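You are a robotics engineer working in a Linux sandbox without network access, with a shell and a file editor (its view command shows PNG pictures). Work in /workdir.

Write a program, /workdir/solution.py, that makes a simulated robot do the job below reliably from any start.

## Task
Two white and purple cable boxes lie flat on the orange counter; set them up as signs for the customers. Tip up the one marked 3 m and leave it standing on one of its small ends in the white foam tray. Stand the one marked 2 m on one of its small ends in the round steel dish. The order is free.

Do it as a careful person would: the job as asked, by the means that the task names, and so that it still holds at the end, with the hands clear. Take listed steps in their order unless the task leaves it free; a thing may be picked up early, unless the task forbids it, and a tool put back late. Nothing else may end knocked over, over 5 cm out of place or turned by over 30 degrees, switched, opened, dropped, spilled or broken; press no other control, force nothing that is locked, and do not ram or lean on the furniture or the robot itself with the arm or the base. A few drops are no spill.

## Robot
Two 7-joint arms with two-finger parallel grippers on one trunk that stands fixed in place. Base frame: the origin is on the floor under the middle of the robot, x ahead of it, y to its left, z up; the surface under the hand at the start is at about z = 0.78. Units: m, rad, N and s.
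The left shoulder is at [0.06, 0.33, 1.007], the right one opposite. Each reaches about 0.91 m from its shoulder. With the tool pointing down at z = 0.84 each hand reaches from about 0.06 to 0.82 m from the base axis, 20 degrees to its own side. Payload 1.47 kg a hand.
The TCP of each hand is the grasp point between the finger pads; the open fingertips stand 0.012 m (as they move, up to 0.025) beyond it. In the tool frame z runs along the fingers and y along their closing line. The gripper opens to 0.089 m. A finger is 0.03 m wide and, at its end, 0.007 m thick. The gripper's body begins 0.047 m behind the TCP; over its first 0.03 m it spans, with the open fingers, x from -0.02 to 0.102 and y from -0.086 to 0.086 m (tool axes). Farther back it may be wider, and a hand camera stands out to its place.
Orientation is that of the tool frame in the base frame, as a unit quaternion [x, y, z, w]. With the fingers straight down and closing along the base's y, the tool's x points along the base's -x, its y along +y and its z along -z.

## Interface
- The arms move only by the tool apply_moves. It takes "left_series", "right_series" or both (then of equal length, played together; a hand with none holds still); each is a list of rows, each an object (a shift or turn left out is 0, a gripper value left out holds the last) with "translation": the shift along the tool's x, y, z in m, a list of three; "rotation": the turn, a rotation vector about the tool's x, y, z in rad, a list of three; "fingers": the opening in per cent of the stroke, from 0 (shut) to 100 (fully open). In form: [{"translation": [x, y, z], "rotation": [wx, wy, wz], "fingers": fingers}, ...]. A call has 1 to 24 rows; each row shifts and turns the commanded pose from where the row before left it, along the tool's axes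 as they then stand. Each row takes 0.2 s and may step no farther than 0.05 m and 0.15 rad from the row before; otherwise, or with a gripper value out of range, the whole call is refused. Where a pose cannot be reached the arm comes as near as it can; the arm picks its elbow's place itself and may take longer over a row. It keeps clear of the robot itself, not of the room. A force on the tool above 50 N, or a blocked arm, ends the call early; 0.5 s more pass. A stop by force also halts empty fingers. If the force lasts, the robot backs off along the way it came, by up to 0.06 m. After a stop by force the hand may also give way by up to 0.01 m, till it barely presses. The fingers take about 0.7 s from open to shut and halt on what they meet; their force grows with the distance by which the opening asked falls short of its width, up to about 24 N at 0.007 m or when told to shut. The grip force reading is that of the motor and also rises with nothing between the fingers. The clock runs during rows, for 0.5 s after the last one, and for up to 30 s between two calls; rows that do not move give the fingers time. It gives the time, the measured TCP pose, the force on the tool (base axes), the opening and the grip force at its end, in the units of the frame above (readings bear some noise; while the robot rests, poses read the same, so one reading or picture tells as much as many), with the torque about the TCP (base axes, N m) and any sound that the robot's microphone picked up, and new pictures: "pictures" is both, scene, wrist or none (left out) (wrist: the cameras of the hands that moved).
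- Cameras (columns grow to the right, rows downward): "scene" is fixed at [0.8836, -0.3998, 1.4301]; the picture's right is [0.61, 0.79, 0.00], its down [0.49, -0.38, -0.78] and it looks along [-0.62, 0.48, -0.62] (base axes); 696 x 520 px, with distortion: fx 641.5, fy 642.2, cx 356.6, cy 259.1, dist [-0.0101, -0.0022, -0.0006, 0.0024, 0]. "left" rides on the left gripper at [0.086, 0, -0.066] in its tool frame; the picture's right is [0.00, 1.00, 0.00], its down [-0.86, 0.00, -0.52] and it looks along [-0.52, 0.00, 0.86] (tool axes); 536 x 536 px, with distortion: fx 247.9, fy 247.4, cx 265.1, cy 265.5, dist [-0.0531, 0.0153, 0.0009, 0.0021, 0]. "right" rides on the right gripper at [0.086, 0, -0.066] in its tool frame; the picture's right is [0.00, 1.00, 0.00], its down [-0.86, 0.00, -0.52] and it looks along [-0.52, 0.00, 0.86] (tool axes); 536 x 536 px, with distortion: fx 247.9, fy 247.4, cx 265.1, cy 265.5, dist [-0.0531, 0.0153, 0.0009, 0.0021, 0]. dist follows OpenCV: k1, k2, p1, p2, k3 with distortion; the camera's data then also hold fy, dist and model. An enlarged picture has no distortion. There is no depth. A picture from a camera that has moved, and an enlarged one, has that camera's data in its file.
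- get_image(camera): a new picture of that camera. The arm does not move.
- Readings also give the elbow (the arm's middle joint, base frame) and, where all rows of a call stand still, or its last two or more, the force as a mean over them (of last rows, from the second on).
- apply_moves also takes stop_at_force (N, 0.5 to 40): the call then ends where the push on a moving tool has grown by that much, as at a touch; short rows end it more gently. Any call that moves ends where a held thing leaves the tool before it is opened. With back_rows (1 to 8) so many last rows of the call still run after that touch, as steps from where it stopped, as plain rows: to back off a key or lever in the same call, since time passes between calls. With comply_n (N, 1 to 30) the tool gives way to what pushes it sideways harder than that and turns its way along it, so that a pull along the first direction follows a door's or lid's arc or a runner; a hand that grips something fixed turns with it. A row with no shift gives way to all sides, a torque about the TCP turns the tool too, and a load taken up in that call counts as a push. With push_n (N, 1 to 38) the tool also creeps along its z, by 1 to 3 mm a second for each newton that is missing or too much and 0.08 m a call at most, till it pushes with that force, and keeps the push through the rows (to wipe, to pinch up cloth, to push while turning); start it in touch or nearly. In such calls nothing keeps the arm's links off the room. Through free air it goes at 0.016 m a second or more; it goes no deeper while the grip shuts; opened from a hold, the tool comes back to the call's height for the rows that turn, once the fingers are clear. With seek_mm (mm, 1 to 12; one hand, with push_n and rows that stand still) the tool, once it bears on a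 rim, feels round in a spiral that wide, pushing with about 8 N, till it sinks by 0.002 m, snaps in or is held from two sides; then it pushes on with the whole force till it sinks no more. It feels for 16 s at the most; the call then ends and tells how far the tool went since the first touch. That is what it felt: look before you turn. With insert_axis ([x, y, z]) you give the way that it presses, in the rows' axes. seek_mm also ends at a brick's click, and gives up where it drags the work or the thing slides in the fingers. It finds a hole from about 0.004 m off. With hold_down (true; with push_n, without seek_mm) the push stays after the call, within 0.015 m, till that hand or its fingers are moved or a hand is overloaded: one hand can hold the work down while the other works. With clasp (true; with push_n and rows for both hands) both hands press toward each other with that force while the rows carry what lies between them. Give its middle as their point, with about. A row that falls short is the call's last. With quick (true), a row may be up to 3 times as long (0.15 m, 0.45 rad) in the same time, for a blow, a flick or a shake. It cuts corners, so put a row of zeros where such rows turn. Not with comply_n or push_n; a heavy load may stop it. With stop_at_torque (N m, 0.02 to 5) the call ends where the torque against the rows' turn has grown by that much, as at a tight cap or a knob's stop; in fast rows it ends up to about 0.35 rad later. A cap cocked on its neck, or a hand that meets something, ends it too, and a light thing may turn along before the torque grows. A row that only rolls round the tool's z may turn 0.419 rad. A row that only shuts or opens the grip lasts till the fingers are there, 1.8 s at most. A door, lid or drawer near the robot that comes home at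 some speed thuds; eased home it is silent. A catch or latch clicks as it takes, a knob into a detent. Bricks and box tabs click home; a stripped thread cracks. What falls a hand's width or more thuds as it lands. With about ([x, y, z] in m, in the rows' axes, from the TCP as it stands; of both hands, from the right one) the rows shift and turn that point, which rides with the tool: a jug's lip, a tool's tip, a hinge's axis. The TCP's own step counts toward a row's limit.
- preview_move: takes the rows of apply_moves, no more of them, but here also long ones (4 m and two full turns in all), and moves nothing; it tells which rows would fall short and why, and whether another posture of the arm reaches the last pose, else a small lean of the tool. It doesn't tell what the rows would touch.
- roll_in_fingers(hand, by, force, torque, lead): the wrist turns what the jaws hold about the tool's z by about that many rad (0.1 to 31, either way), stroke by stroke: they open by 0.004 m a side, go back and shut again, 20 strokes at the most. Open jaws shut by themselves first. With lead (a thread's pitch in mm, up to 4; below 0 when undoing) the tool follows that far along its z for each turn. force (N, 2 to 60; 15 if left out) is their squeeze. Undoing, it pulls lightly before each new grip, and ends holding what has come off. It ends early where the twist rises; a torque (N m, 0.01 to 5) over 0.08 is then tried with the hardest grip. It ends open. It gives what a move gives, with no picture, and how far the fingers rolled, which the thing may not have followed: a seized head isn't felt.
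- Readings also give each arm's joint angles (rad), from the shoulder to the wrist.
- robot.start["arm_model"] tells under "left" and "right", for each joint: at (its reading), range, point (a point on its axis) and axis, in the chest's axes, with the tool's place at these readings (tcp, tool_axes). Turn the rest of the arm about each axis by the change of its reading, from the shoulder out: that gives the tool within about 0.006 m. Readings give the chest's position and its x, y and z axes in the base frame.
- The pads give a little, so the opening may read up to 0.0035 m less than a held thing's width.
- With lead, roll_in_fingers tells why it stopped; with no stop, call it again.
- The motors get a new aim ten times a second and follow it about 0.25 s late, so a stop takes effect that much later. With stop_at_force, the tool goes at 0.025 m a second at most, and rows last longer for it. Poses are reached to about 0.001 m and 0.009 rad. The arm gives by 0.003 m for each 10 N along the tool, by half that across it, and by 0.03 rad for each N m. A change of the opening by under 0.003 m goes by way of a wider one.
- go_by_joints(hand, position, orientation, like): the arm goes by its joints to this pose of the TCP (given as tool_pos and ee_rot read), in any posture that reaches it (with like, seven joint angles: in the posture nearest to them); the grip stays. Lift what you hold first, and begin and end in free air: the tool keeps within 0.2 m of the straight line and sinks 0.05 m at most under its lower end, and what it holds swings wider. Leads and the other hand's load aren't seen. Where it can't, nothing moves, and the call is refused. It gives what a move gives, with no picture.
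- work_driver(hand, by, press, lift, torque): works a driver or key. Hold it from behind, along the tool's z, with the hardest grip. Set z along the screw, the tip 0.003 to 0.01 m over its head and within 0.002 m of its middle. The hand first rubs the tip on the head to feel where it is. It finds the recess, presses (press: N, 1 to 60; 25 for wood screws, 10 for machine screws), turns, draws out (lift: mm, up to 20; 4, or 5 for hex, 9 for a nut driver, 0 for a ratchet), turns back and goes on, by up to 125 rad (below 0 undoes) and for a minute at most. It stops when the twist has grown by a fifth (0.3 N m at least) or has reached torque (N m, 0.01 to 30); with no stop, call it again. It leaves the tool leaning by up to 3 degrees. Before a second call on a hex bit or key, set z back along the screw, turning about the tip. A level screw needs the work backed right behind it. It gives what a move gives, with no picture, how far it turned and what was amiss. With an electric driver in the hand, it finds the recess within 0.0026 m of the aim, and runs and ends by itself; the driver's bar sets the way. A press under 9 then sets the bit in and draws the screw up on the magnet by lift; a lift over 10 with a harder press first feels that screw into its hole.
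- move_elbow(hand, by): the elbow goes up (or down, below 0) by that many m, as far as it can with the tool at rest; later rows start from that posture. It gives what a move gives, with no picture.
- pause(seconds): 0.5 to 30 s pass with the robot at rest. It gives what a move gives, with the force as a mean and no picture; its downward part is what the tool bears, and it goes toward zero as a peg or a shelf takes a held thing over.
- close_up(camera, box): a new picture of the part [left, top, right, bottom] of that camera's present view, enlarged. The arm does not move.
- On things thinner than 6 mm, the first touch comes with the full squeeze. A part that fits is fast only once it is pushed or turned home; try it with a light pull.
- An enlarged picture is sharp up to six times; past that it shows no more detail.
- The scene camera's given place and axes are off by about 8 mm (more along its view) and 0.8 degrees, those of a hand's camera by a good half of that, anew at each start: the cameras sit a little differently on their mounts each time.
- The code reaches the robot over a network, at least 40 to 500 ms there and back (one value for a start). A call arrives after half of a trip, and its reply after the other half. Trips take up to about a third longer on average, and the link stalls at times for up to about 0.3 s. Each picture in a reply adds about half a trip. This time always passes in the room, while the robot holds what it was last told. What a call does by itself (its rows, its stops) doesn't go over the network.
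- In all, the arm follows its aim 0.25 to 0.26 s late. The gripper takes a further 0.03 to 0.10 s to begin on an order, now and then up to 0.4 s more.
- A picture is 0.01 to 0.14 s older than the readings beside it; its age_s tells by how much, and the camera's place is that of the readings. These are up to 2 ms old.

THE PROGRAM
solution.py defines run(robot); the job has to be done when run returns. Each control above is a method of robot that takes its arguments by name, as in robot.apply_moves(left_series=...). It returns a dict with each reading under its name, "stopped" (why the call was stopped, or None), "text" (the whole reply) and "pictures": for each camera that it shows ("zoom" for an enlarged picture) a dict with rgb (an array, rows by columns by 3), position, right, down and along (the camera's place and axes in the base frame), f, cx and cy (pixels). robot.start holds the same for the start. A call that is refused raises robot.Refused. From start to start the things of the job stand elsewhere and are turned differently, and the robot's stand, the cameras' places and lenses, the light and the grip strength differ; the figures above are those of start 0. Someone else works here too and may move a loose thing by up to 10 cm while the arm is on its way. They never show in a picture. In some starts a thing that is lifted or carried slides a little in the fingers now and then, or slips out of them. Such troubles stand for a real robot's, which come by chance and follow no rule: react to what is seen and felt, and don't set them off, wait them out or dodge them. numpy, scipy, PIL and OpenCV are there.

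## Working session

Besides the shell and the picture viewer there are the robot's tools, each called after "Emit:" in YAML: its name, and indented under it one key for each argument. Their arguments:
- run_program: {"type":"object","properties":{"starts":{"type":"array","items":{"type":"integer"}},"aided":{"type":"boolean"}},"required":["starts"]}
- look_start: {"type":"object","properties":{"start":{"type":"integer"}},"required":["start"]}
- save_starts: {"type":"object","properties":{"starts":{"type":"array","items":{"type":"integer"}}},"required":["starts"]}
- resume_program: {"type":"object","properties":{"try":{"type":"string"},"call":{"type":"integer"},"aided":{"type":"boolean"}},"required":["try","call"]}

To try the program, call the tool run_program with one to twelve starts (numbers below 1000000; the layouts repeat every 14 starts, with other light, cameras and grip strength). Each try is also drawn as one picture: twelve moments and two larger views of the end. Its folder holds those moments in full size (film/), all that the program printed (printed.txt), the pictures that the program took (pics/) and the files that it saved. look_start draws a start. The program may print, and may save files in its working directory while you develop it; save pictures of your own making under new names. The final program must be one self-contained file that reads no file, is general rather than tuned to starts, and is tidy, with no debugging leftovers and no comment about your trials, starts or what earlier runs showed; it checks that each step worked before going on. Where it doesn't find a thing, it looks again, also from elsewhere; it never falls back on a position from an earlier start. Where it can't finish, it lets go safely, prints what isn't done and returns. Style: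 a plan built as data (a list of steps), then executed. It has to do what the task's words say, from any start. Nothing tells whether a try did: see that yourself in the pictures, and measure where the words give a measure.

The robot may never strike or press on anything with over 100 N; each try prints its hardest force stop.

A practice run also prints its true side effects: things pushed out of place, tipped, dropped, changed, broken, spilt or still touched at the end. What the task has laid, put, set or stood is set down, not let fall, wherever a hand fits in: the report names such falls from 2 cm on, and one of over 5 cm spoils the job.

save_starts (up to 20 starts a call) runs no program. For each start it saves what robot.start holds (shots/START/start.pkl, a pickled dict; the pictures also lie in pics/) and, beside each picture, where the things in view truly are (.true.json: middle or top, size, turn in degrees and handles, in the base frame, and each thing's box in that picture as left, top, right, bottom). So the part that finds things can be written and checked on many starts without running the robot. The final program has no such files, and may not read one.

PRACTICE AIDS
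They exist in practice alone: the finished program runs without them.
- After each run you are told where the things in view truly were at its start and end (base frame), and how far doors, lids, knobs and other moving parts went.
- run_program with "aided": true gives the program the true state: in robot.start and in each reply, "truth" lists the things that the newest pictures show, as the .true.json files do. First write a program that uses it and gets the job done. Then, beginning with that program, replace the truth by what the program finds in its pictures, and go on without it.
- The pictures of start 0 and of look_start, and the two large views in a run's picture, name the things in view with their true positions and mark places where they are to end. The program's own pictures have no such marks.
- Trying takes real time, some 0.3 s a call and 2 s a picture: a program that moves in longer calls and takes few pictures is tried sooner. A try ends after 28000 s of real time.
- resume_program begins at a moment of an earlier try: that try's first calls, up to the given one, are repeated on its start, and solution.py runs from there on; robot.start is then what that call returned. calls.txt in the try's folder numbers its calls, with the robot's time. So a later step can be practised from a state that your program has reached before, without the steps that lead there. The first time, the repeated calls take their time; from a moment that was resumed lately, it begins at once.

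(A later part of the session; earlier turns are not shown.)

```bash
cd /workdir; ls; ls dev runs; wc -l dev/*.py; cat dev/motion.py
```

```text
dev
pics
runs
shots
solution.py
start0
dev:
__pycache__
aid.py
aided1.py
base.py
control.py
data.py
explore1.py
g.png
kin.py
log.png
m_left0.png
m_left1.png
m_left2.png
m_right0.png
m_right1.png
m_right2.png
m_scene0.png
m_scene1.png
m_scene2.png
mont.py
motion.py
motion_old.py
rec.py
showlog.py
t1.py
t10.py
t11.py
t12.py
t2.py
t3.py
t4.py
t5.py
t6.py
t7.py
t8.py
t9.py
truth.py
vision.py

runs:
002_start0
003_start0
004_start0
004_start1
004_start2
005_start10
005_start3
005_start4
005_start5
005_start6
005_start7
005_start8
005_start9
006_start4
007_start11
007_start12
007_start13
007_start14
007_start15
007_start16
007_start2
007_start6
   20 dev/aid.py
   95 dev/aided1.py
   38 dev/base.py
  272 dev/control.py
   28 dev/data.py
   53 dev/explore1.py
   24 dev/kin.py
   18 dev/mont.py
  242 dev/motion.py
  222 dev/motion_old.py
   11 dev/rec.py
    9 dev/showlog.py
   17 dev/t1.py
   12 dev/t10.py
    9 dev/t11.py
   17 dev/t12.py
   12 dev/t2.py
   13 dev/t3.py
    4 dev/t4.py
   25 dev/t5.py
   10 dev/t6.py
   26 dev/t7.py
   15 dev/t8.py
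   23 dev/t9.py
   18 dev/truth.py
  419 dev/vision.py
 1652 total
import itertools
from collections import Counter, namedtuple
import numpy as np, cv2
from scipy.spatial.transform import Rotation

UP = np.array([0.0, 0.0, 1.0])
COUNTER = 0.78
BOX = np.array([0.07, 0.14, 0.03])
HANDS = ("left", "right")
SIDE = {"left": 1.0, "right": -1.0}
CLEARANCE = 0.025
TRANSIT = 1.1


def turn(vector):
    vector = np.asarray(vector, float)
    return Rotation.from_rotvec(vector.reshape(-1, 3)).as_matrix().reshape(vector.shape[:-1] + (3, 3))


def turn_of(matrix):
    return Rotation.from_matrix(matrix.reshape(-1, 3, 3)).as_rotvec().reshape(matrix.shape[:-2] + (3,))


def frame(axes=np.eye(3), origin=(0, 0, 0)):
    axes, origin = np.asarray(axes, float), np.asarray(origin, float)
    pose = np.zeros(np.broadcast_shapes(axes.shape[:-2], origin.shape[:-1]) + (4, 4))
    pose[..., :3, :3], pose[..., :3, 3], pose[..., 3, 3] = axes, origin, 1
    return pose


inv = np.linalg.inv


def carry(pose, points):
    return points @ np.swapaxes(pose[..., :3, :3], -1, -2) + pose[..., None, :3, 3]


def shifted(pose, shift):
    return frame(origin=shift) @ pose


def unit(vectors):
    return vectors / np.maximum(np.linalg.norm(vectors, axis=-1, keepdims=True), 1e-12)


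def tool_pose(origin, yaw, tilt):
    return frame(turn(yaw * UP) @ np.diag([-1.0, 1, -1]) @ turn([0, tilt, 0]), origin)


def between(a, b, step=0.04, angle=0.13):
    swing, shift = turn_of(a[:3, :3].T @ b[:3, :3]), b[:3, 3] - a[:3, 3]
    count = int(np.ceil(max(np.linalg.norm(shift) / step, np.linalg.norm(swing) / angle, 1)))
    share = np.arange(1, count + 1)[:, None] / count
    return list(frame(a[:3, :3] @ turn(share * swing), a[:3, 3] + share * shift))


def block(low, high, pitch=0.012):
    ticks = [np.linspace(a, b, int(np.ceil((b - a) / pitch)) + 1) for a, b in zip(low, high)]
    points = np.stack(np.meshgrid(*ticks), -1).reshape(-1, 3)
    return points[(np.isclose(points, low) | np.isclose(points, high)).any(1)]


FINGERS = np.vstack([block((-0.015, 0.044, -0.005), (0.015, 0.052, 0.014)),
                     block((-0.015, 0.044, -0.035), (0.015, 0.058, -0.005))])
KNUCKLE = block((-0.012, 0.05, -0.085), (0.012, 0.086, -0.04), 0.02)
HAND_SHAPE = np.vstack([FINGERS, FINGERS * (1, -1, 1), KNUCKLE, KNUCKLE * (1, -1, 1),
                        block((-0.023, -0.052, -0.08), (0.023, 0.052, -0.047), 0.022),
                        block((-0.038, -0.05, -0.26), (0.038, 0.05, -0.09), 0.03),
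                        block((-0.058, -0.018, -0.118), (-0.03, 0.018, -0.078), 0.02),
                        block((0.07, -0.016, -0.1), (0.106, 0.016, -0.06), 0.02)])
BOX_SHAPE = block(-BOX / 2, BOX / 2, 0.018)


class Arm:
    def __init__(self, start, hand):
        model = start["arm_model"][hand]
        axes, chest = np.array(start["chest axes"]).T, np.array(start["chest position"])
        self.rest = np.array(model["at"])
        self.low, self.high = np.array(model["range"]).T
        self.points = np.array(model["point"]) @ axes.T + chest
        self.axes = np.array(model["axis"]) @ axes.T
        self.axes /= np.linalg.norm(self.axes, axis=1, keepdims=True)
        self.tool = frame(turn(turn_of(axes @ np.array(model["tool_axes"]).T)), axes @ model["tcp"] + chest)
        self.avoid = np.array([[0.0, 0.0, 9.0]])

    def forward(self, joints):
        rotation, shift = np.tile(np.eye(3), (len(joints), 1, 1)), np.zeros((len(joints), 3))
        axes, points = [], []
        for axis, point, angle in zip(self.axes, self.points, (joints - self.rest).T):
            axes.append(rotation @ axis)
            points.append(rotation @ point + shift)
            rotation = rotation @ turn(angle[:, None] * axis)
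            shift = points[-1] - rotation @ point
        pose, axes, points = frame(rotation, shift) @ self.tool, np.stack(axes, 1), np.stack(points, 1)
        jacobian = np.concatenate([np.cross(axes, pose[:, None, :3, 3] - points), axes], 2).swapaxes(1, 2)
        return pose, jacobian, points

    def skeleton(self, joints):
        pose, _, points = self.forward(joints[None])
        bends = np.vstack([points[0, 0] - 0.25 * UP, points[0, [0, 3, 4, 6]], pose[0, :3, 3]])
        return np.linspace(bends[:-1], bends[1:], 5).reshape(-1, 3)

    def step(self, joints, goals, damping=1e-5):
        pose, jacobian, points = self.forward(joints)
        miss = np.hstack([goals[..., :3, 3] - pose[:, :3, 3],
                          turn_of(goals[..., :3, :3] @ pose[:, :3, :3].swapaxes(1, 2))])
        normal = jacobian @ jacobian.swapaxes(1, 2) + damping * np.eye(6)
        change = (jacobian.swapaxes(1, 2) @ np.linalg.solve(normal, miss[..., None]))[..., 0]
        change /= np.maximum(1, np.abs(change).max(1, keepdims=True) / 0.5)
        return joints + change, np.linalg.norm(miss * [1, 1, 1, 0.2, 0.2, 0.2], axis=1), points

    def strain(self, joints, points):
        """0 for an easy posture, over 1 for one at a joint's end or against the robot's body."""
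        margin = np.minimum(joints - self.low, self.high - joints).min(1)
        links = np.concatenate([points[:, [3, 4, 6]], (points[:, [3]] + points[:, [4]]) / 2], 1)
        mast = np.linalg.norm(links[..., :2], axis=2).min(1)
        column = np.linalg.norm(points[:, [4, 6], :2] - self.points[0, :2], axis=2).min(1)
        other = np.linalg.norm(links[:, :, None] - self.avoid, axis=3).min((1, 2))
        return np.max([(0.45 - margin) / 0.35, (0.24 - mast) / 0.1, (0.25 - column) / 0.09, (0.26 - other) / 0.09,
                       (1.2 - points[:, 3, 2]) / 0.14, (0.9 - joints[:, 3]) / 0.45, 0 * margin], axis=0)

    def postures(self, goal, count=6):
        rng = np.random.default_rng(0)
        joints = rng.uniform([-1.2, -0.9, -1.2, 1.2, -0.8, 0.3, -3], [1.6, 0.9, 1.2, 2.4, 0.8, 2, 3], (60, 7))
        for _ in range(30):
            joints, miss, points = self.step(joints, goal, 1e-3)
            joints[:, ::2] = (joints[:, ::2] + np.pi) % (2 * np.pi) - np.pi
        strain = self.strain(joints, points) + 10 * (miss > 1e-3)
        chosen = []
        for index in np.argsort(strain + 0.02 * np.abs(joints[:, [0, 2, 4]]).sum(1)):
            if strain[index] < 1 and all(np.linalg.norm(joints[index] - other) > 0.7 for other in chosen):
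                chosen.append(joints[index])
        return chosen[:count]

    def follow(self, joints, paths):
        """Worst strain and the joints' travel for each posture along its path."""
        worst, travel = np.zeros(len(joints)), np.zeros(len(joints))
        for goals in paths.swapaxes(0, 1):
            before = joints
            for _ in range(3):
                joints, miss, points = self.step(joints, goals)
            jump = np.abs(joints - before).max(1)
            worst = np.max([worst, self.strain(joints, points), 2.0 * (miss > 0.002), (jump - 0.3) / 0.3], axis=0)
            travel += jump
        return worst, travel


class Relief:
    ORIGIN, CELL, SHAPE = np.array([0.1, -0.7]), 0.004, (210, 350)

    def __init__(self, heights):
        self.heights = heights
        self.grown = {}

    @classmethod
    def cells(cls):
        return np.stack(np.meshgrid(*map(np.arange, cls.SHAPE), indexing="ij"), -1) * cls.CELL + cls.ORIGIN

    def lack(self, points, margin):
        """How far the points have to rise to be clear by the margin, sideways."""
        if margin not in self.grown:
            size = 2 * int(round(margin / self.CELL)) + 1
            self.grown[margin] = cv2.dilate(self.heights, cv2.getStructuringElement(cv2.MORPH_ELLIPSE, (size, size)))
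        index = np.clip(np.rint((points[..., :2] - self.ORIGIN) / self.CELL).astype(int), 0, np.array(self.SHAPE) - 1)
        return (self.grown[margin][index[..., 0], index[..., 1]] - points[..., 2]).max(-1)

    def crowding(self, points):
        return 400 * np.maximum(self.lack(points, 0.004), 0) + 30 * np.maximum(self.lack(points, 0.02), 0)


Way = namedtuple("Way", "cost hand posture end grasp down over up")


def grasp_in_box(end, side, lean, along):
    """Tool pose in the box's frame: `end` will be the top, the hand and its camera are on the `side` face."""
    z = -(np.sin(lean) * end + np.cos(lean) * side)
    x = np.sin(lean) * side - np.cos(lean) * end
    depth = np.abs(side) @ BOX / 2 - 0.005
    return frame(np.column_stack([x, np.cross(z, x), z]), along * end + depth * side)


def grasps(box, relief):
    """The grasps that come from above and close level, each with its end and its cost."""
    sides = {(0, 0, 1): 0, (0, 0, -1): 1, (1, 0, 0): 2, (-1, 0, 0): 2}
    for sense, side, lean in itertools.product((1, -1), sides, np.radians((42, 34, 26))):
        end, alongs = np.array([0.0, sense, 0.0]), np.array([0.03, 0.015, 0.04])
        choice = np.array([grasp_in_box(end, np.array(side), lean, along) for along in alongs])
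        costs = relief.crowding(carry(box @ choice, HAND_SHAPE)) + 30 * np.abs(alongs - alongs[0])
        grasp = choice[costs.argmin()]
        if (box @ grasp)[2, 2] < -0.4 and abs((box @ grasp)[2, 1]) < 0.5:
            yield end, grasp, costs.min() + sides[side] + 4 * (sense < 0) + 1.5 * abs(lean - np.radians(40))


def uprighting(pose, end):
    """The shortest turn that brings this end of a box to the top."""
    axis = pose[:3, :3] @ end
    return unit(np.cross(axis, UP)) * np.arccos(np.clip(axis[2], -1, 1))


def carry_paths(box, grasp, end, spins, goal, relief):
    """Box poses (spins x steps) from the lift to the hover over the goal, tipping up on the way."""
    share = np.linspace(0, 1, 29)
    axes = turn(spins[:, None, None] * share[:, None] * UP) @ turn(share[:, None] * uprighting(box, end)) @ box[:3, :3]
    boxes = frame(axes, (box[:3, 3] + share[:, None] * (goal - box[:3, 3])) * (1, 1, 0))
    heights = relief.lack(carry(boxes, np.vstack([BOX_SHAPE, carry(grasp, HAND_SHAPE)])), 0.02) + CLEARANCE
    heights[:, 0] = np.maximum(heights[:, 0], box[2, 3] + CLEARANCE)
    steps_apart = np.maximum(np.abs(share[:, None] - share) * (len(share) - 1) - 1, 0)
    boxes[..., 2, 3] = (heights[:, None, :] - 0.012 * steps_apart).max(2)
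    return boxes


def rising(poses):
    """The poses straight above these, up to the height for free travel."""
    return np.stack([shifted(poses, share * (TRANSIT - poses[..., 2, 3:]) * UP) for share in np.linspace(0, 1, 8)], -3)


def plan_ways(arms, box, holder, sign, relief):
    """Ways to stand the box in its holder that an arm can follow, the best one first."""
    goal, notch = np.r_[holder[:2, 3], COUNTER + sign.floor + BOX[1] / 2], np.radians(15)
    options = {hand: [] for hand in arms}
    for end, grasp, cost in grasps(box, relief):
        width = holder[:3, :3].T @ turn(uprighting(box, end)) @ box[:3, 0]
        heading = np.arctan2(width[1], width[0])
        spins = np.arange(-23, 23) * notch + (-heading % notch)
        span = BOX[0] * np.abs(np.sin(heading + spins)) + BOX[2] * np.abs(np.cos(heading + spins))
        boxes = carry_paths(box, grasp, end, spins, goal, relief)
        down, up = rising(box @ grasp)[::-1], rising(frame(boxes[:, -1, :3, :3], goal) @ grasp)
        costs = cost + relief.crowding(carry(up[:, 0], HAND_SHAPE)) + 30 * (boxes[..., 2, 3].max(1) - goal[2])
        costs += 300 * np.maximum(span + 0.03 - sign.width, 0) + 2 * span / sign.width
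        wrists = carry(up[:, 0], np.array([[0, 0, -0.22]]))[:, 0]
        for hand, arm in arms.items():
            within = np.flatnonzero(np.linalg.norm(wrists - arm.points[0], axis=1) < 0.72)
            options[hand] += [Way(costs[i], hand, posture, end, grasp, down, boxes[i] @ grasp, up[i])
                              for posture in arm.postures(down[0]) for i in within]
    ways = []
    for hand, own in options.items():
        if own:
            paths = np.array([np.vstack([way.down, way.over, way.up]) for way in own])
            strains, travels = arms[hand].follow(np.array([way.posture for way in own]), paths)
            ways += [way._replace(cost=way.cost + 2 * strain ** 2 + 0.1 * travel)
                     for way, strain, travel in zip(own, strains, travels) if strain < 1]
    return sorted(ways, key=lambda way: way.cost)
```

```bash
cd /workdir; cat dev/vision.py
```

```text
from motion import *
from scipy.optimize import least_squares
from functools import cached_property


def corners(low, high):
    return np.array(list(itertools.product(*zip(low, high))), float)


def ramp(value, low, high):
    return np.clip((value - low) / (high - low), 0, 1)


def nudge(x):
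    return frame(turn(x[..., 3:]), x[..., :3])


def disc(radius):
    return cv2.getStructuringElement(cv2.MORPH_ELLIPSE, (2 * radius + 1, 2 * radius + 1))


def hand_solids(tool, gap):
    half = gap / 2
    finger = corners((-0.016, half, -0.04), (0.016, half + 0.012, 0.016 + (0.089 - gap) / 5))
    knuckle = np.vstack([corners((-0.012, half - 0.004, -0.045), (0.016, half + 0.02, -0.02)),
                         corners((-0.012, 0.04, -0.085), (0.012, half + 0.044, -0.055))])
    body = corners((-0.023, -0.052, -0.075), (0.025, 0.052, -0.042))
    return [carry(tool, solid) for solid in (finger, knuckle, finger * (1, -1, 1), knuckle * (1, -1, 1), body)]


class View:
    """A picture, free of distortion, with its camera's pose and the solids that block its sight."""

    def __init__(self, camera, picture, mounts, blocking=()):
        self.camera, self.picture, self.mounts, self.blocking = camera, picture, mounts, list(blocking)
        axes = np.column_stack([picture[name] for name in ("right", "down", "along")])
        self.given = frame(turn(turn_of(axes)), picture["position"])
        self.lens = np.array([[picture["f"], 0, picture["cx"]],
                              [0, picture.get("fy", picture["f"]), picture["cy"]], [0, 0, 1]])
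        self.rgb = cv2.undistort(picture["rgb"], self.lens, np.array(picture.get("dist", np.zeros(5)), float))
        self.smooth = cv2.GaussianBlur(self.rgb.astype(np.float32), (0, 0), 0.7)
        self.clear = np.pad(np.ones(np.array(self.rgb.shape[:2]) - 8, np.float32), 4)
        for solid in blocking:
            self.clear *= ~self.cover(solid, 3)

    def behind(self, *solids):
        return View(self.camera, self.picture, self.mounts, self.blocking + list(solids))

    @property
    def pose(self):
        return self.given @ self.mounts[self.camera]

    def project(self, points):
        pose = self.pose
        local = (points - pose[:3, 3]) @ (pose[:3, :3] @ self.lens.T)
        return np.where(local[..., 2:] > 0.005, local[..., :2] / np.maximum(local[..., 2:], 0.005), -1e4)

    def cover(self, solid, spare):
        mask, pixels = np.zeros(self.rgb.shape[:2], np.uint8), self.project(solid)
        pixels = pixels[pixels[:, 0] > -1e4]
        if len(pixels) > 2:
            cv2.fillConvexPoly(mask, cv2.convexHull(np.rint(pixels).astype(np.int32)), 1)
        return cv2.dilate(mask, disc(spare)) > 0

    @cached_property
    def colours(self):
        """How orange, purple and pale each pixel is."""
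        r, g, b = cv2.split(self.smooth)
        level = (r + g + b) / 3 + 10
        orange = ramp((r - b) / level, 0.5, 0.7) * ramp((g - b) / level, 0.15, 0.3)
        purple = ramp((r + b) / 2 - g, 10, 26) * ramp(np.minimum(r, b) - g, -5, 6) * ramp(b - g, 15, 30)
        pale = ramp(level, 45, 85) * ramp(np.ptp(self.smooth, axis=2) / level, 0.6, 0.4) * (1 - purple)
        return np.dstack([orange, purple, pale])

    @cached_property
    def edges(self):
        """Edge strength and direction (as a doubled angle), from coarse to fine."""
        root = np.sqrt(self.smooth)
        gx, gy = (cv2.Sobel(root, cv2.CV_32F, k, 1 - k, scale=1 / 8) for k in (1, 0))
        xx, xy, yy = (gx * gx).sum(2), (gx * gy).sum(2), (gy * gy).sum(2)
        field = np.dstack([xx - yy, 2 * xy]) / (xx + yy + 0.15)[..., None]
        return [cv2.GaussianBlur(field, (0, 0), blur) for blur in (5, 2.5, 1)]


def sample(image, pixels):
    flat = np.clip(pixels, -9, 9999).astype(np.float32).reshape(-1, 2)
    values = cv2.remap(image, np.resize(flat, (len(flat) // 512 + 1, 512, 2)), None, cv2.INTER_LINEAR)
    return values.reshape((-1,) + image.shape[2:])[:len(flat)].reshape(pixels.shape[:-1] + image.shape[2:])


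def plan_grid(cell, height):
    x, y = np.meshgrid(np.arange(0.15, 0.95, cell), np.arange(-0.65, 0.65, cell), indexing="ij")
    return np.stack([x, y, np.full_like(x, height)], -1)


def calibrate(views, mounts):
    """Finds how the cameras sit on their mounts: rays to the same feature have to meet."""
    cell = 0.001
    grid = plan_grid(cell, COUNTER + 0.015)
    sift, found = cv2.SIFT_create(1500, contrastThreshold=0.02), []
    for view in views:
        pixels = view.project(grid)
        steep = unit(view.pose[:3, 3] - grid)[..., 2] > 0.5
        usable = (sample(cv2.erode(view.clear, disc(14)), pixels) > 0.99) & steep & (grid[..., 0] > 0.25)
        keys, codes = sift.detectAndCompute(sample(view.rgb[..., 1], pixels), usable.astype(np.uint8))
        spots = grid[0, 0] + cell * np.array([(key.pt[1], key.pt[0], 0) for key in keys]).reshape(-1, 3)
        found.append((spots, carry(inv(view.pose), spots), codes))
    index, rays = [], []
    for a, b in itertools.combinations(range(len(views)), 2):
        if min(len(found[a][0]), len(found[b][0])) < 2:
            continue
        for best, second in cv2.BFMatcher().knnMatch(found[a][2], found[b][2], k=2):
            i, j = best.queryIdx, best.trainIdx
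            if best.distance < 0.75 * second.distance and np.linalg.norm(found[a][0][i] - found[b][0][j]) < 0.06:
                index.append((a, b))
                rays.append((found[a][1][i], found[b][1][j]))
    index, rays = np.array(index), np.array(rays)
    given = np.array([view.given for view in views])
    owner = [CAMERAS.index(view.camera) for view in views]
    spread = np.outer([1, 1, 2], [0.004, 0.004, 0.006, 0.008, 0.008, 0.008])

    def gaps(x):
        poses = (given @ nudge(x.reshape(3, 6) * spread)[owner])[index]
        world = (poses[..., :3, :3] @ rays[..., None])[..., 0]
        return np.sum(unit(np.cross(world[:, 0], world[:, 1])) * (poses[:, 1, :3, 3] - poses[:, 0, :3, 3]), 1)

    x = np.zeros(18)
    for noise in (0.005, 0.001, 0.0004):
        x = least_squares(lambda x: np.r_[gaps(x) / noise, 0.5 * x], x, loss="cauchy").x
    mounts.update(zip(CAMERAS, nudge(x.reshape(3, 6) * spread)))
    return np.sum(np.abs(gaps(x)) < 0.001)


CAMERAS = HANDS + ("scene",)
PALE, PURPLE, ORANGE = (-0.5, -0.5, 1), (-0.5, 1, -0.3), (1, 0, -0.5)


class Shape:
    """A thing's looks: its edges as (from, to, normal, normal) and its surface as (point, normal, colour)."""

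    def __init__(self, size, lines, surface, halo, creased=True):
        self.size, self.halo, self.creased = np.array(size), halo, creased
        marks = [(a + (b - a) * share, unit(b - a), m, n) for a, b, m, n in np.array(lines, float)
                 for count in [int(np.ceil(np.linalg.norm(b - a) / 0.008))] for share in (np.arange(count) + 0.5) / count]
        self.points, self.tangents, *self.faces = np.array(marks).swapaxes(0, 1)
        self.spots, self.normals, self.wanted = np.array(surface, float).swapaxes(0, 1)

    def outline(self, view, poses):
        """Where the edges' points fall in a view, the edges' normals there, and which can be seen."""
        sight = unit(carry(inv(poses), view.pose[None, :3, 3]) - self.points)
        first, second = ((sight * normals).sum(-1) for normals in self.faces)
        facing = np.maximum(first, second) * (self.creased | (first * second < 0))
        pixels = view.project(carry(poses, self.points))
        along = unit(view.project(carry(poses, self.points + 1e-3 * self.tangents)) - pixels)
        return pixels, along[..., ::-1] * (1, -1), ramp(facing, 0.1, 0.3) * sample(view.clear, pixels)

    def match(self, views, poses, fineness=2):
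        """For each pose, how well the edges and the colours agree with the views (each up to 1)."""
        sums = 0
        for view in views:
            pixels, normals, seen = self.outline(view, poses)
            field, (x, y) = sample(view.edges[fineness], pixels), np.moveaxis(normals, -1, 0)
            edge = field[..., 0] * (x * x - y * y) + field[..., 1] * 2 * x * y
            pixels = view.project(carry(poses, self.spots))
            facing = (unit(carry(inv(poses), view.pose[None, :3, 3]) - self.spots) * self.normals).sum(-1)
            shown = ramp(facing, 0.1, 0.7) * sample(view.clear, pixels)
            colour = (sample(view.colours, pixels) * self.wanted).sum(-1)
            sums = sums + np.array([part.sum(-1) for part in (edge * seen, seen, colour * shown, shown)])
        return np.array([sums[0] / (sums[1].mean() + 4), sums[2] / (sums[3].mean() + 4)])

    def search(self, views, pose, spread):
        """Random search round a pose; spread holds the likely shifts and turns in the thing's own axes."""
        rng, best, width = np.random.default_rng(0), np.zeros(6), np.ones(6)
        for fineness, count in ((0, 400), (0, 200), (0, 100), (1, 100), (1, 100), (1, 60), (2, 60), (2, 60)):
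            x = np.vstack([best, best + width * rng.standard_normal((count, 6))])
            score = self.match(views, pose @ nudge(x * spread), fineness)
            order = np.argsort(0.004 * (x * x).sum(1) - score[0] * (3 - fineness) - score[1])
            best, width = x[order[0]], 0.3 * width + 0.5 * np.sqrt(np.mean((x[order[1:8]] - x[order[0]]) ** 2, 0))
        return best

    def polish(self, views, pose, spread, x):
        """Pulls the edges onto the nearest steps of colour."""
        steps = np.arange(-8, 8.1, 0.5)
        for reach in (3, 2, 1.5, 1):
            found = []
            for view in views:
                pixels, normals, seen = self.outline(view, pose @ nudge(x * spread))
                profile = np.sqrt(sample(view.smooth, pixels[:, None] + steps[:, None] * normals[:, None]))
                strength = np.linalg.norm(profile[:, 2:] - profile[:, :-2], axis=2)
                peaks = (strength[:, 1:-1] >= strength[:, 2:]) & (strength[:, 1:-1] > strength[:, :-2])
                merit = peaks * np.sqrt(strength[:, 1:-1]) * np.exp(-0.5 * (steps[2:-2] / reach) ** 2)
                at = merit.argmax(1)
                a, b, c = (strength[np.arange(len(at)), at + k] for k in range(3))
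                offset = steps[at + 2] + 0.25 * np.clip((c - a) / np.maximum(2 * b - a - c, 1e-6), -1, 1)
                found.append((view, pixels + offset[:, None] * normals, normals, seen * ramp(b, 0.1, 0.5)))

            def misses(x):
                points = carry(pose @ nudge(x * spread), self.points)
                off = np.concatenate([weight * ((view.project(points) - goal) * normals).sum(1) / reach
                                      for view, goal, normals, weight in found])
                return np.r_[off / (1 + 4 * off ** 2) ** 0.35, x]

            x = least_squares(misses, x, max_nfev=10).x
        return x

    def fit(self, views, pose, spread):
        """The best pose near a guess, and how well it matches."""
        views = [view for view in views if self.outline(view, pose)[2].sum() > 8]
        if not views:
            return pose, np.zeros(2)
        pose = pose @ nudge(self.polish(views, pose, spread, self.search(views, pose, spread)) * spread)
        return pose, self.match(views, pose)

    def propose(self, views, axes, count):
        """Likely poses on the counter, judged by colour alone, of the thing resting with these axes."""
        cell, height = 0.004, np.abs(axes[2]) @ self.size
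        shown = self.normals @ axes[2] > (0.5 if height < 0.05 else -0.5)
        halo = self.halo(np.abs(axes) @ self.size / 2 + (0.012, 0.012, 0))
        points = np.vstack([self.spots[shown] @ axes.T, halo])
        wanted = np.vstack([self.wanted[shown] / shown.sum(), np.tile(ORANGE, (len(halo), 1)) * 0.5 / len(halo)])
        levels = np.round(points[:, 2] + COUNTER + height / 2, 3)
        plans = {level: np.pad(plan_colours(views, plan_grid(cell, level)), ((40, 40), (40, 40), (0, 0)))
                 for level in set(levels)}
        layers = [plans[level] @ weights.astype(np.float32) for level, weights in zip(levels, wanted)]
        grid, turns = plan_grid(cell, COUNTER + height / 2), turn(np.radians(np.arange(0, 360, 8))[:, None] * UP)
        rows, columns = grid.shape[:2]
        scores = np.array([sum(layer[i:i + rows, j:j + columns] for layer, (i, j) in zip(layers, offsets))
                           for offsets in np.rint((points @ turns.swapaxes(1, 2))[..., :2] / cell).astype(int) + 40])
        best, poses = scores.max(0), []
        for _ in range(count):
            i, j = np.unravel_index(best.argmax(), best.shape)
            poses.append(frame(turns[scores[:, i, j].argmax()] @ axes, grid[i, j]))
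            best[np.linalg.norm(grid - grid[i, j], axis=2) < 0.06] = -9
        return poses


def plan_colours(views, grid):
    colours, weight = 0, 0.3
    for view in views:
        pixels = view.project(grid)
        seen = (sample(view.clear, pixels) * unit(view.pose[:3, 3] - grid)[..., 2])[..., None]
        colours, weight = colours + seen * sample(view.colours, pixels), weight + seen
    return (colours / weight).astype(np.float32)


def oblong(half, count=6):
    x, y, z = half
    tips = np.array([(x, y, z), (-x, y, z), (-x, -y, z), (x, -y, z)])
    return np.vstack([np.linspace(a, b, count, endpoint=False) for a, b in zip(tips, np.roll(tips, -1, 0))])


def circle(half, count=24):
    angle = np.arange(count) * 2 * np.pi / count
    return np.column_stack([np.cos(angle), np.sin(angle), np.ones(count)]) * half


def loop(points):
    return [(a, b, UP, UP) for a, b in zip(points, np.roll(points, -1, 0))]


def cuboid(half):
    return [((m + n - along) * half, (m + n + along) * half, m, n)
            for along, u, v in (np.roll(np.eye(3), k, 0) for k in range(3))
            for m, n in itertools.product((u, -u), (v, -v))]


def face_picture(view, box, xs, ys):
    """The printed face as seen from straight ahead, its points, and which of them the view shows."""
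    points = np.stack(np.broadcast_arrays(xs, ys[:, None], BOX[2] / 2), -1)
    pixels = view.project(points @ box[:3, :3].T + box[:3, 3])
    facing = unit(view.pose[:3, 3] - box[:3, 3]) @ box[:3, 2] > 0.4
    return sample(view.smooth, pixels), points, (sample(view.clear, pixels) > 0.99) & facing


def print_lines(view, box):
    """The boldest edges of the print, one for each small square of the face."""
    picture, points, shown = face_picture(view, box, np.arange(-120, 120) / 4000, np.arange(-260, 260) / 4000)
    root = cv2.GaussianBlur(np.sqrt(picture[..., 1]), (0, 0), 1.5)
    slope = np.dstack(np.gradient(root)[::-1] + (0 * root,)) * shown[..., None]
    strength, lines = np.linalg.norm(slope, axis=2), []
    for i, j in itertools.product(*(range(0, size, 20) for size in root.shape)):
        at = tuple(np.add(np.unravel_index(strength[i:i + 20, j:j + 20].argmax(), (20, 20)), (i, j)))
        if strength[at] > max(0.15, 0.45 * strength.max()):
            along = 0.001 * np.cross(unit(slope[at]), UP)
            lines.append((points[at] - along, points[at] + along, UP, UP))
    return lines


def box_shape(lines=()):
    half, band, surface = BOX / 2, 0.028, []
    for along, u, v in (np.roll(np.eye(3), k, 0) for k in range(3)):
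        ticks = [np.linspace(-a + 0.004, a - 0.004, int(a * 130) + 1) for a in (half @ u, half @ v)]
        for normal, a, b in itertools.product((along, -along), *ticks):
            point = normal * half + a * u + b * v
            surface.append((point, normal, PURPLE if normal[2] > 0 and point[1] > band else PALE))
    lines = [*lines, *cuboid(half), ((-half[0], band, half[2]), (half[0], band, half[2]), UP, UP)]
    return Shape(BOX, lines, surface, oblong)


def holder_shape(half, lines, outline, creased):
    inside = np.vstack([outline(half - (inset, inset, 0))[::skip] for inset, skip in ((0.005, 1), (0.018, 1), (0.032, 3))])
    return Shape(2 * half, lines, [(point, UP, PALE) for point in inside], outline, creased)


BOX_CORNERS = corners(-BOX / 2, BOX / 2)
TRAY_HALF, DISH_HALF = np.array([0.09, 0.046, 0.007]), np.array([0.046, 0.046, 0.012])
CABLE_BOX = box_shape()
TRAY = holder_shape(TRAY_HALF, cuboid(TRAY_HALF - 0.0007), oblong, creased=False)
DISH = holder_shape(DISH_HALF, loop(circle(DISH_HALF, 48)), circle, creased=True)

GLYPHS = {"2": ".#####. ##...## .....## ....### ...###. .###... .##.... ##..... #######",
          "3": ".#####. ##...## .....## ....##. ..###.. .....## .....## ##...## .#####."}


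def digit_votes(views, box):
    """How much the digit on a box's face looks like each glyph, summed over the views that show it."""
    votes = dict.fromkeys(GLYPHS, 0.0)
    for view in views:
        picture, _, shown = face_picture(view, box, np.arange(-32, -13, 0.5) / 1000, np.arange(-7, -30, -0.5) / 1000)
        if shown.all():
            for digit, rows in GLYPHS.items():
                glyph = np.array([[mark == "." for mark in row] for row in rows.split()], np.float32)
                glyph = cv2.GaussianBlur(np.pad(cv2.resize(glyph, (25, 35)), 2, constant_values=1), (0, 0), 1.5)
                votes[digit] += cv2.matchTemplate(picture[..., 1].copy(), glyph, cv2.TM_CCOEFF_NORMED).max()
    return votes


def carve(views):
    """Heights on the counter: space is free wherever some view sees bare counter through it."""
    ground = np.dstack([Relief.cells(), np.full(Relief.SHAPE, COUNTER)])
    orange = cv2.erode((plan_colours(views, ground)[..., 0] > 0.6).astype(np.uint8), disc(3))
    counter = cv2.fillConvexPoly(np.zeros(Relief.SHAPE, np.float32), cv2.convexHull(cv2.findNonZero(orange)), 1)
    bare = []
    for view in views:
        red, orange = view.rgb[..., 0], view.colours[..., 0] > 0.7
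        rough = cv2.morphologyEx(red, cv2.MORPH_GRADIENT, disc(2)) > 0.17 * red
        bare.append((orange & ~rough & (red > 0.62 * np.median(red[orange]))).astype(np.float32))
    heights, standing = ground[..., 2].astype(np.float32), np.ones(Relief.SHAPE, bool)
    for rise in np.arange(0.01, 0.24, 0.012):
        points, free, against = ground + rise * UP, 0, 0
        for view, mask in zip(views, bare):
            pixels, eye = view.project(points), view.pose[:3, 3]
            behind = eye + (points - eye) * (eye[2] - COUNTER) / (eye[2] - COUNTER - rise)
            seen = sample(view.clear, pixels) > 0.99
            free = free + seen * sample(mask, pixels)
            against = against + seen * sample(counter, ((behind[..., :2] - Relief.ORIGIN) / Relief.CELL)[..., ::-1])
        standing &= (free < 0.7) & (against > 1.5)
        heights[standing] = COUNTER + rise + 0.006
    return heights


def leeway(axis, across, along, about, off):
    """Likely shifts and turns of a thing that moves mainly in the plane square to one of its axes."""
    axis = np.abs(axis)
    return np.r_[across + (along - across) * axis, off + (about - off) * axis]


def fit_resting(shape, views, pose):
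    return shape.fit(views, pose, leeway(pose[2, :3], 0.006, 0.003, 0.06, 0.005))


def distance(a, b):
    return np.linalg.norm(a[:3, 3] - b[:3, 3])


def find_boxes(views, known):
    """The poses of up to two cable boxes, looked for where they were and then in each way of resting."""
    def fitted(guess):
        pose, match = fit_resting(CABLE_BOX, views, guess)
        if match[0] < 0.7 and match[1] > 0.4:
            leaning, other = CABLE_BOX.fit(views, pose, leeway(pose[2, :3], 0.006, 0.008, 0.06, 0.12))
            if other.sum() > match.sum() + 0.05:
                return leaning, other
        return pose, match

    fits = [fitted(pose) for pose in known]
    for rests in ([(0, 0, 0)], [(0, 2, 0), (1, 0, 0), (-1, 0, 0), (0, 1, 0), (0, -1, 0)]):
        fits += [fitted(pose) for axes in turn(np.array(rests) * np.pi / 2) for pose in CABLE_BOX.propose(views, axes, 3)]
        boxes = []
        for pose, match in sorted(fits, key=lambda fit: -fit[1].sum()):
            if match[0] > 0.5 and match[1] > 0.7 and all(distance(pose, other) > 0.055 for other in boxes):
                boxes.append(pose)
        if len(boxes) >= 2:
            break
    return boxes[:2]


def name_boxes(views, boxes, known):
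    """Tells the boxes apart by their digits or, where no view shows one, by where they last were."""
    def leaning_to_three(pose):
        votes = digit_votes(views, pose)
        away = {digit: distance(pose, known[digit]) if digit in known else 0.1 for digit in GLYPHS}
        return votes["3"] - votes["2"] + 0.25 * np.tanh((away["2"] - away["3"]) / 0.05)

    scores = [leaning_to_three(pose) for pose in boxes]
    middle = np.mean(scores) if len(boxes) == 2 else 0
    return {"3" if score > middle else "2": pose for pose, score in zip(boxes, scores) if abs(score - middle) > 0.1}


def find_holder(shape, views, known):
    guesses = known + shape.propose(views, np.eye(3), 3)
    pose, match = max((fit_resting(shape, views, guess) for guess in guesses), key=lambda fit: fit[1].sum())
    return pose if match[0] > 0.55 and match[1] > 0.75 else None


def footprint(shape, pose, spare=0):
    points = (carry(pose, shape.points)[:, 1::-1] - Relief.ORIGIN[::-1]) / Relief.CELL
    mask = cv2.fillConvexPoly(np.zeros(Relief.SHAPE, np.uint8), cv2.convexHull(np.rint(points).astype(np.int32)), 1)
    return cv2.dilate(mask, disc(spare)) > 0


def relief_round(carved, things, lifted):
    """The carved heights with the known things at their true size, without the box to be lifted."""
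    heights = carved.copy()
    for shape, pose in things + [(CABLE_BOX, lifted)]:
        heights[footprint(shape, pose, 3) | footprint(shape, pose, 6) & (carved < COUNTER + 0.02)] = COUNTER
    for shape, pose in things:
        heights = np.maximum(heights, footprint(shape, pose) * np.float32(carry(pose, shape.points)[:, 2].max()))
    return Relief(heights)
```

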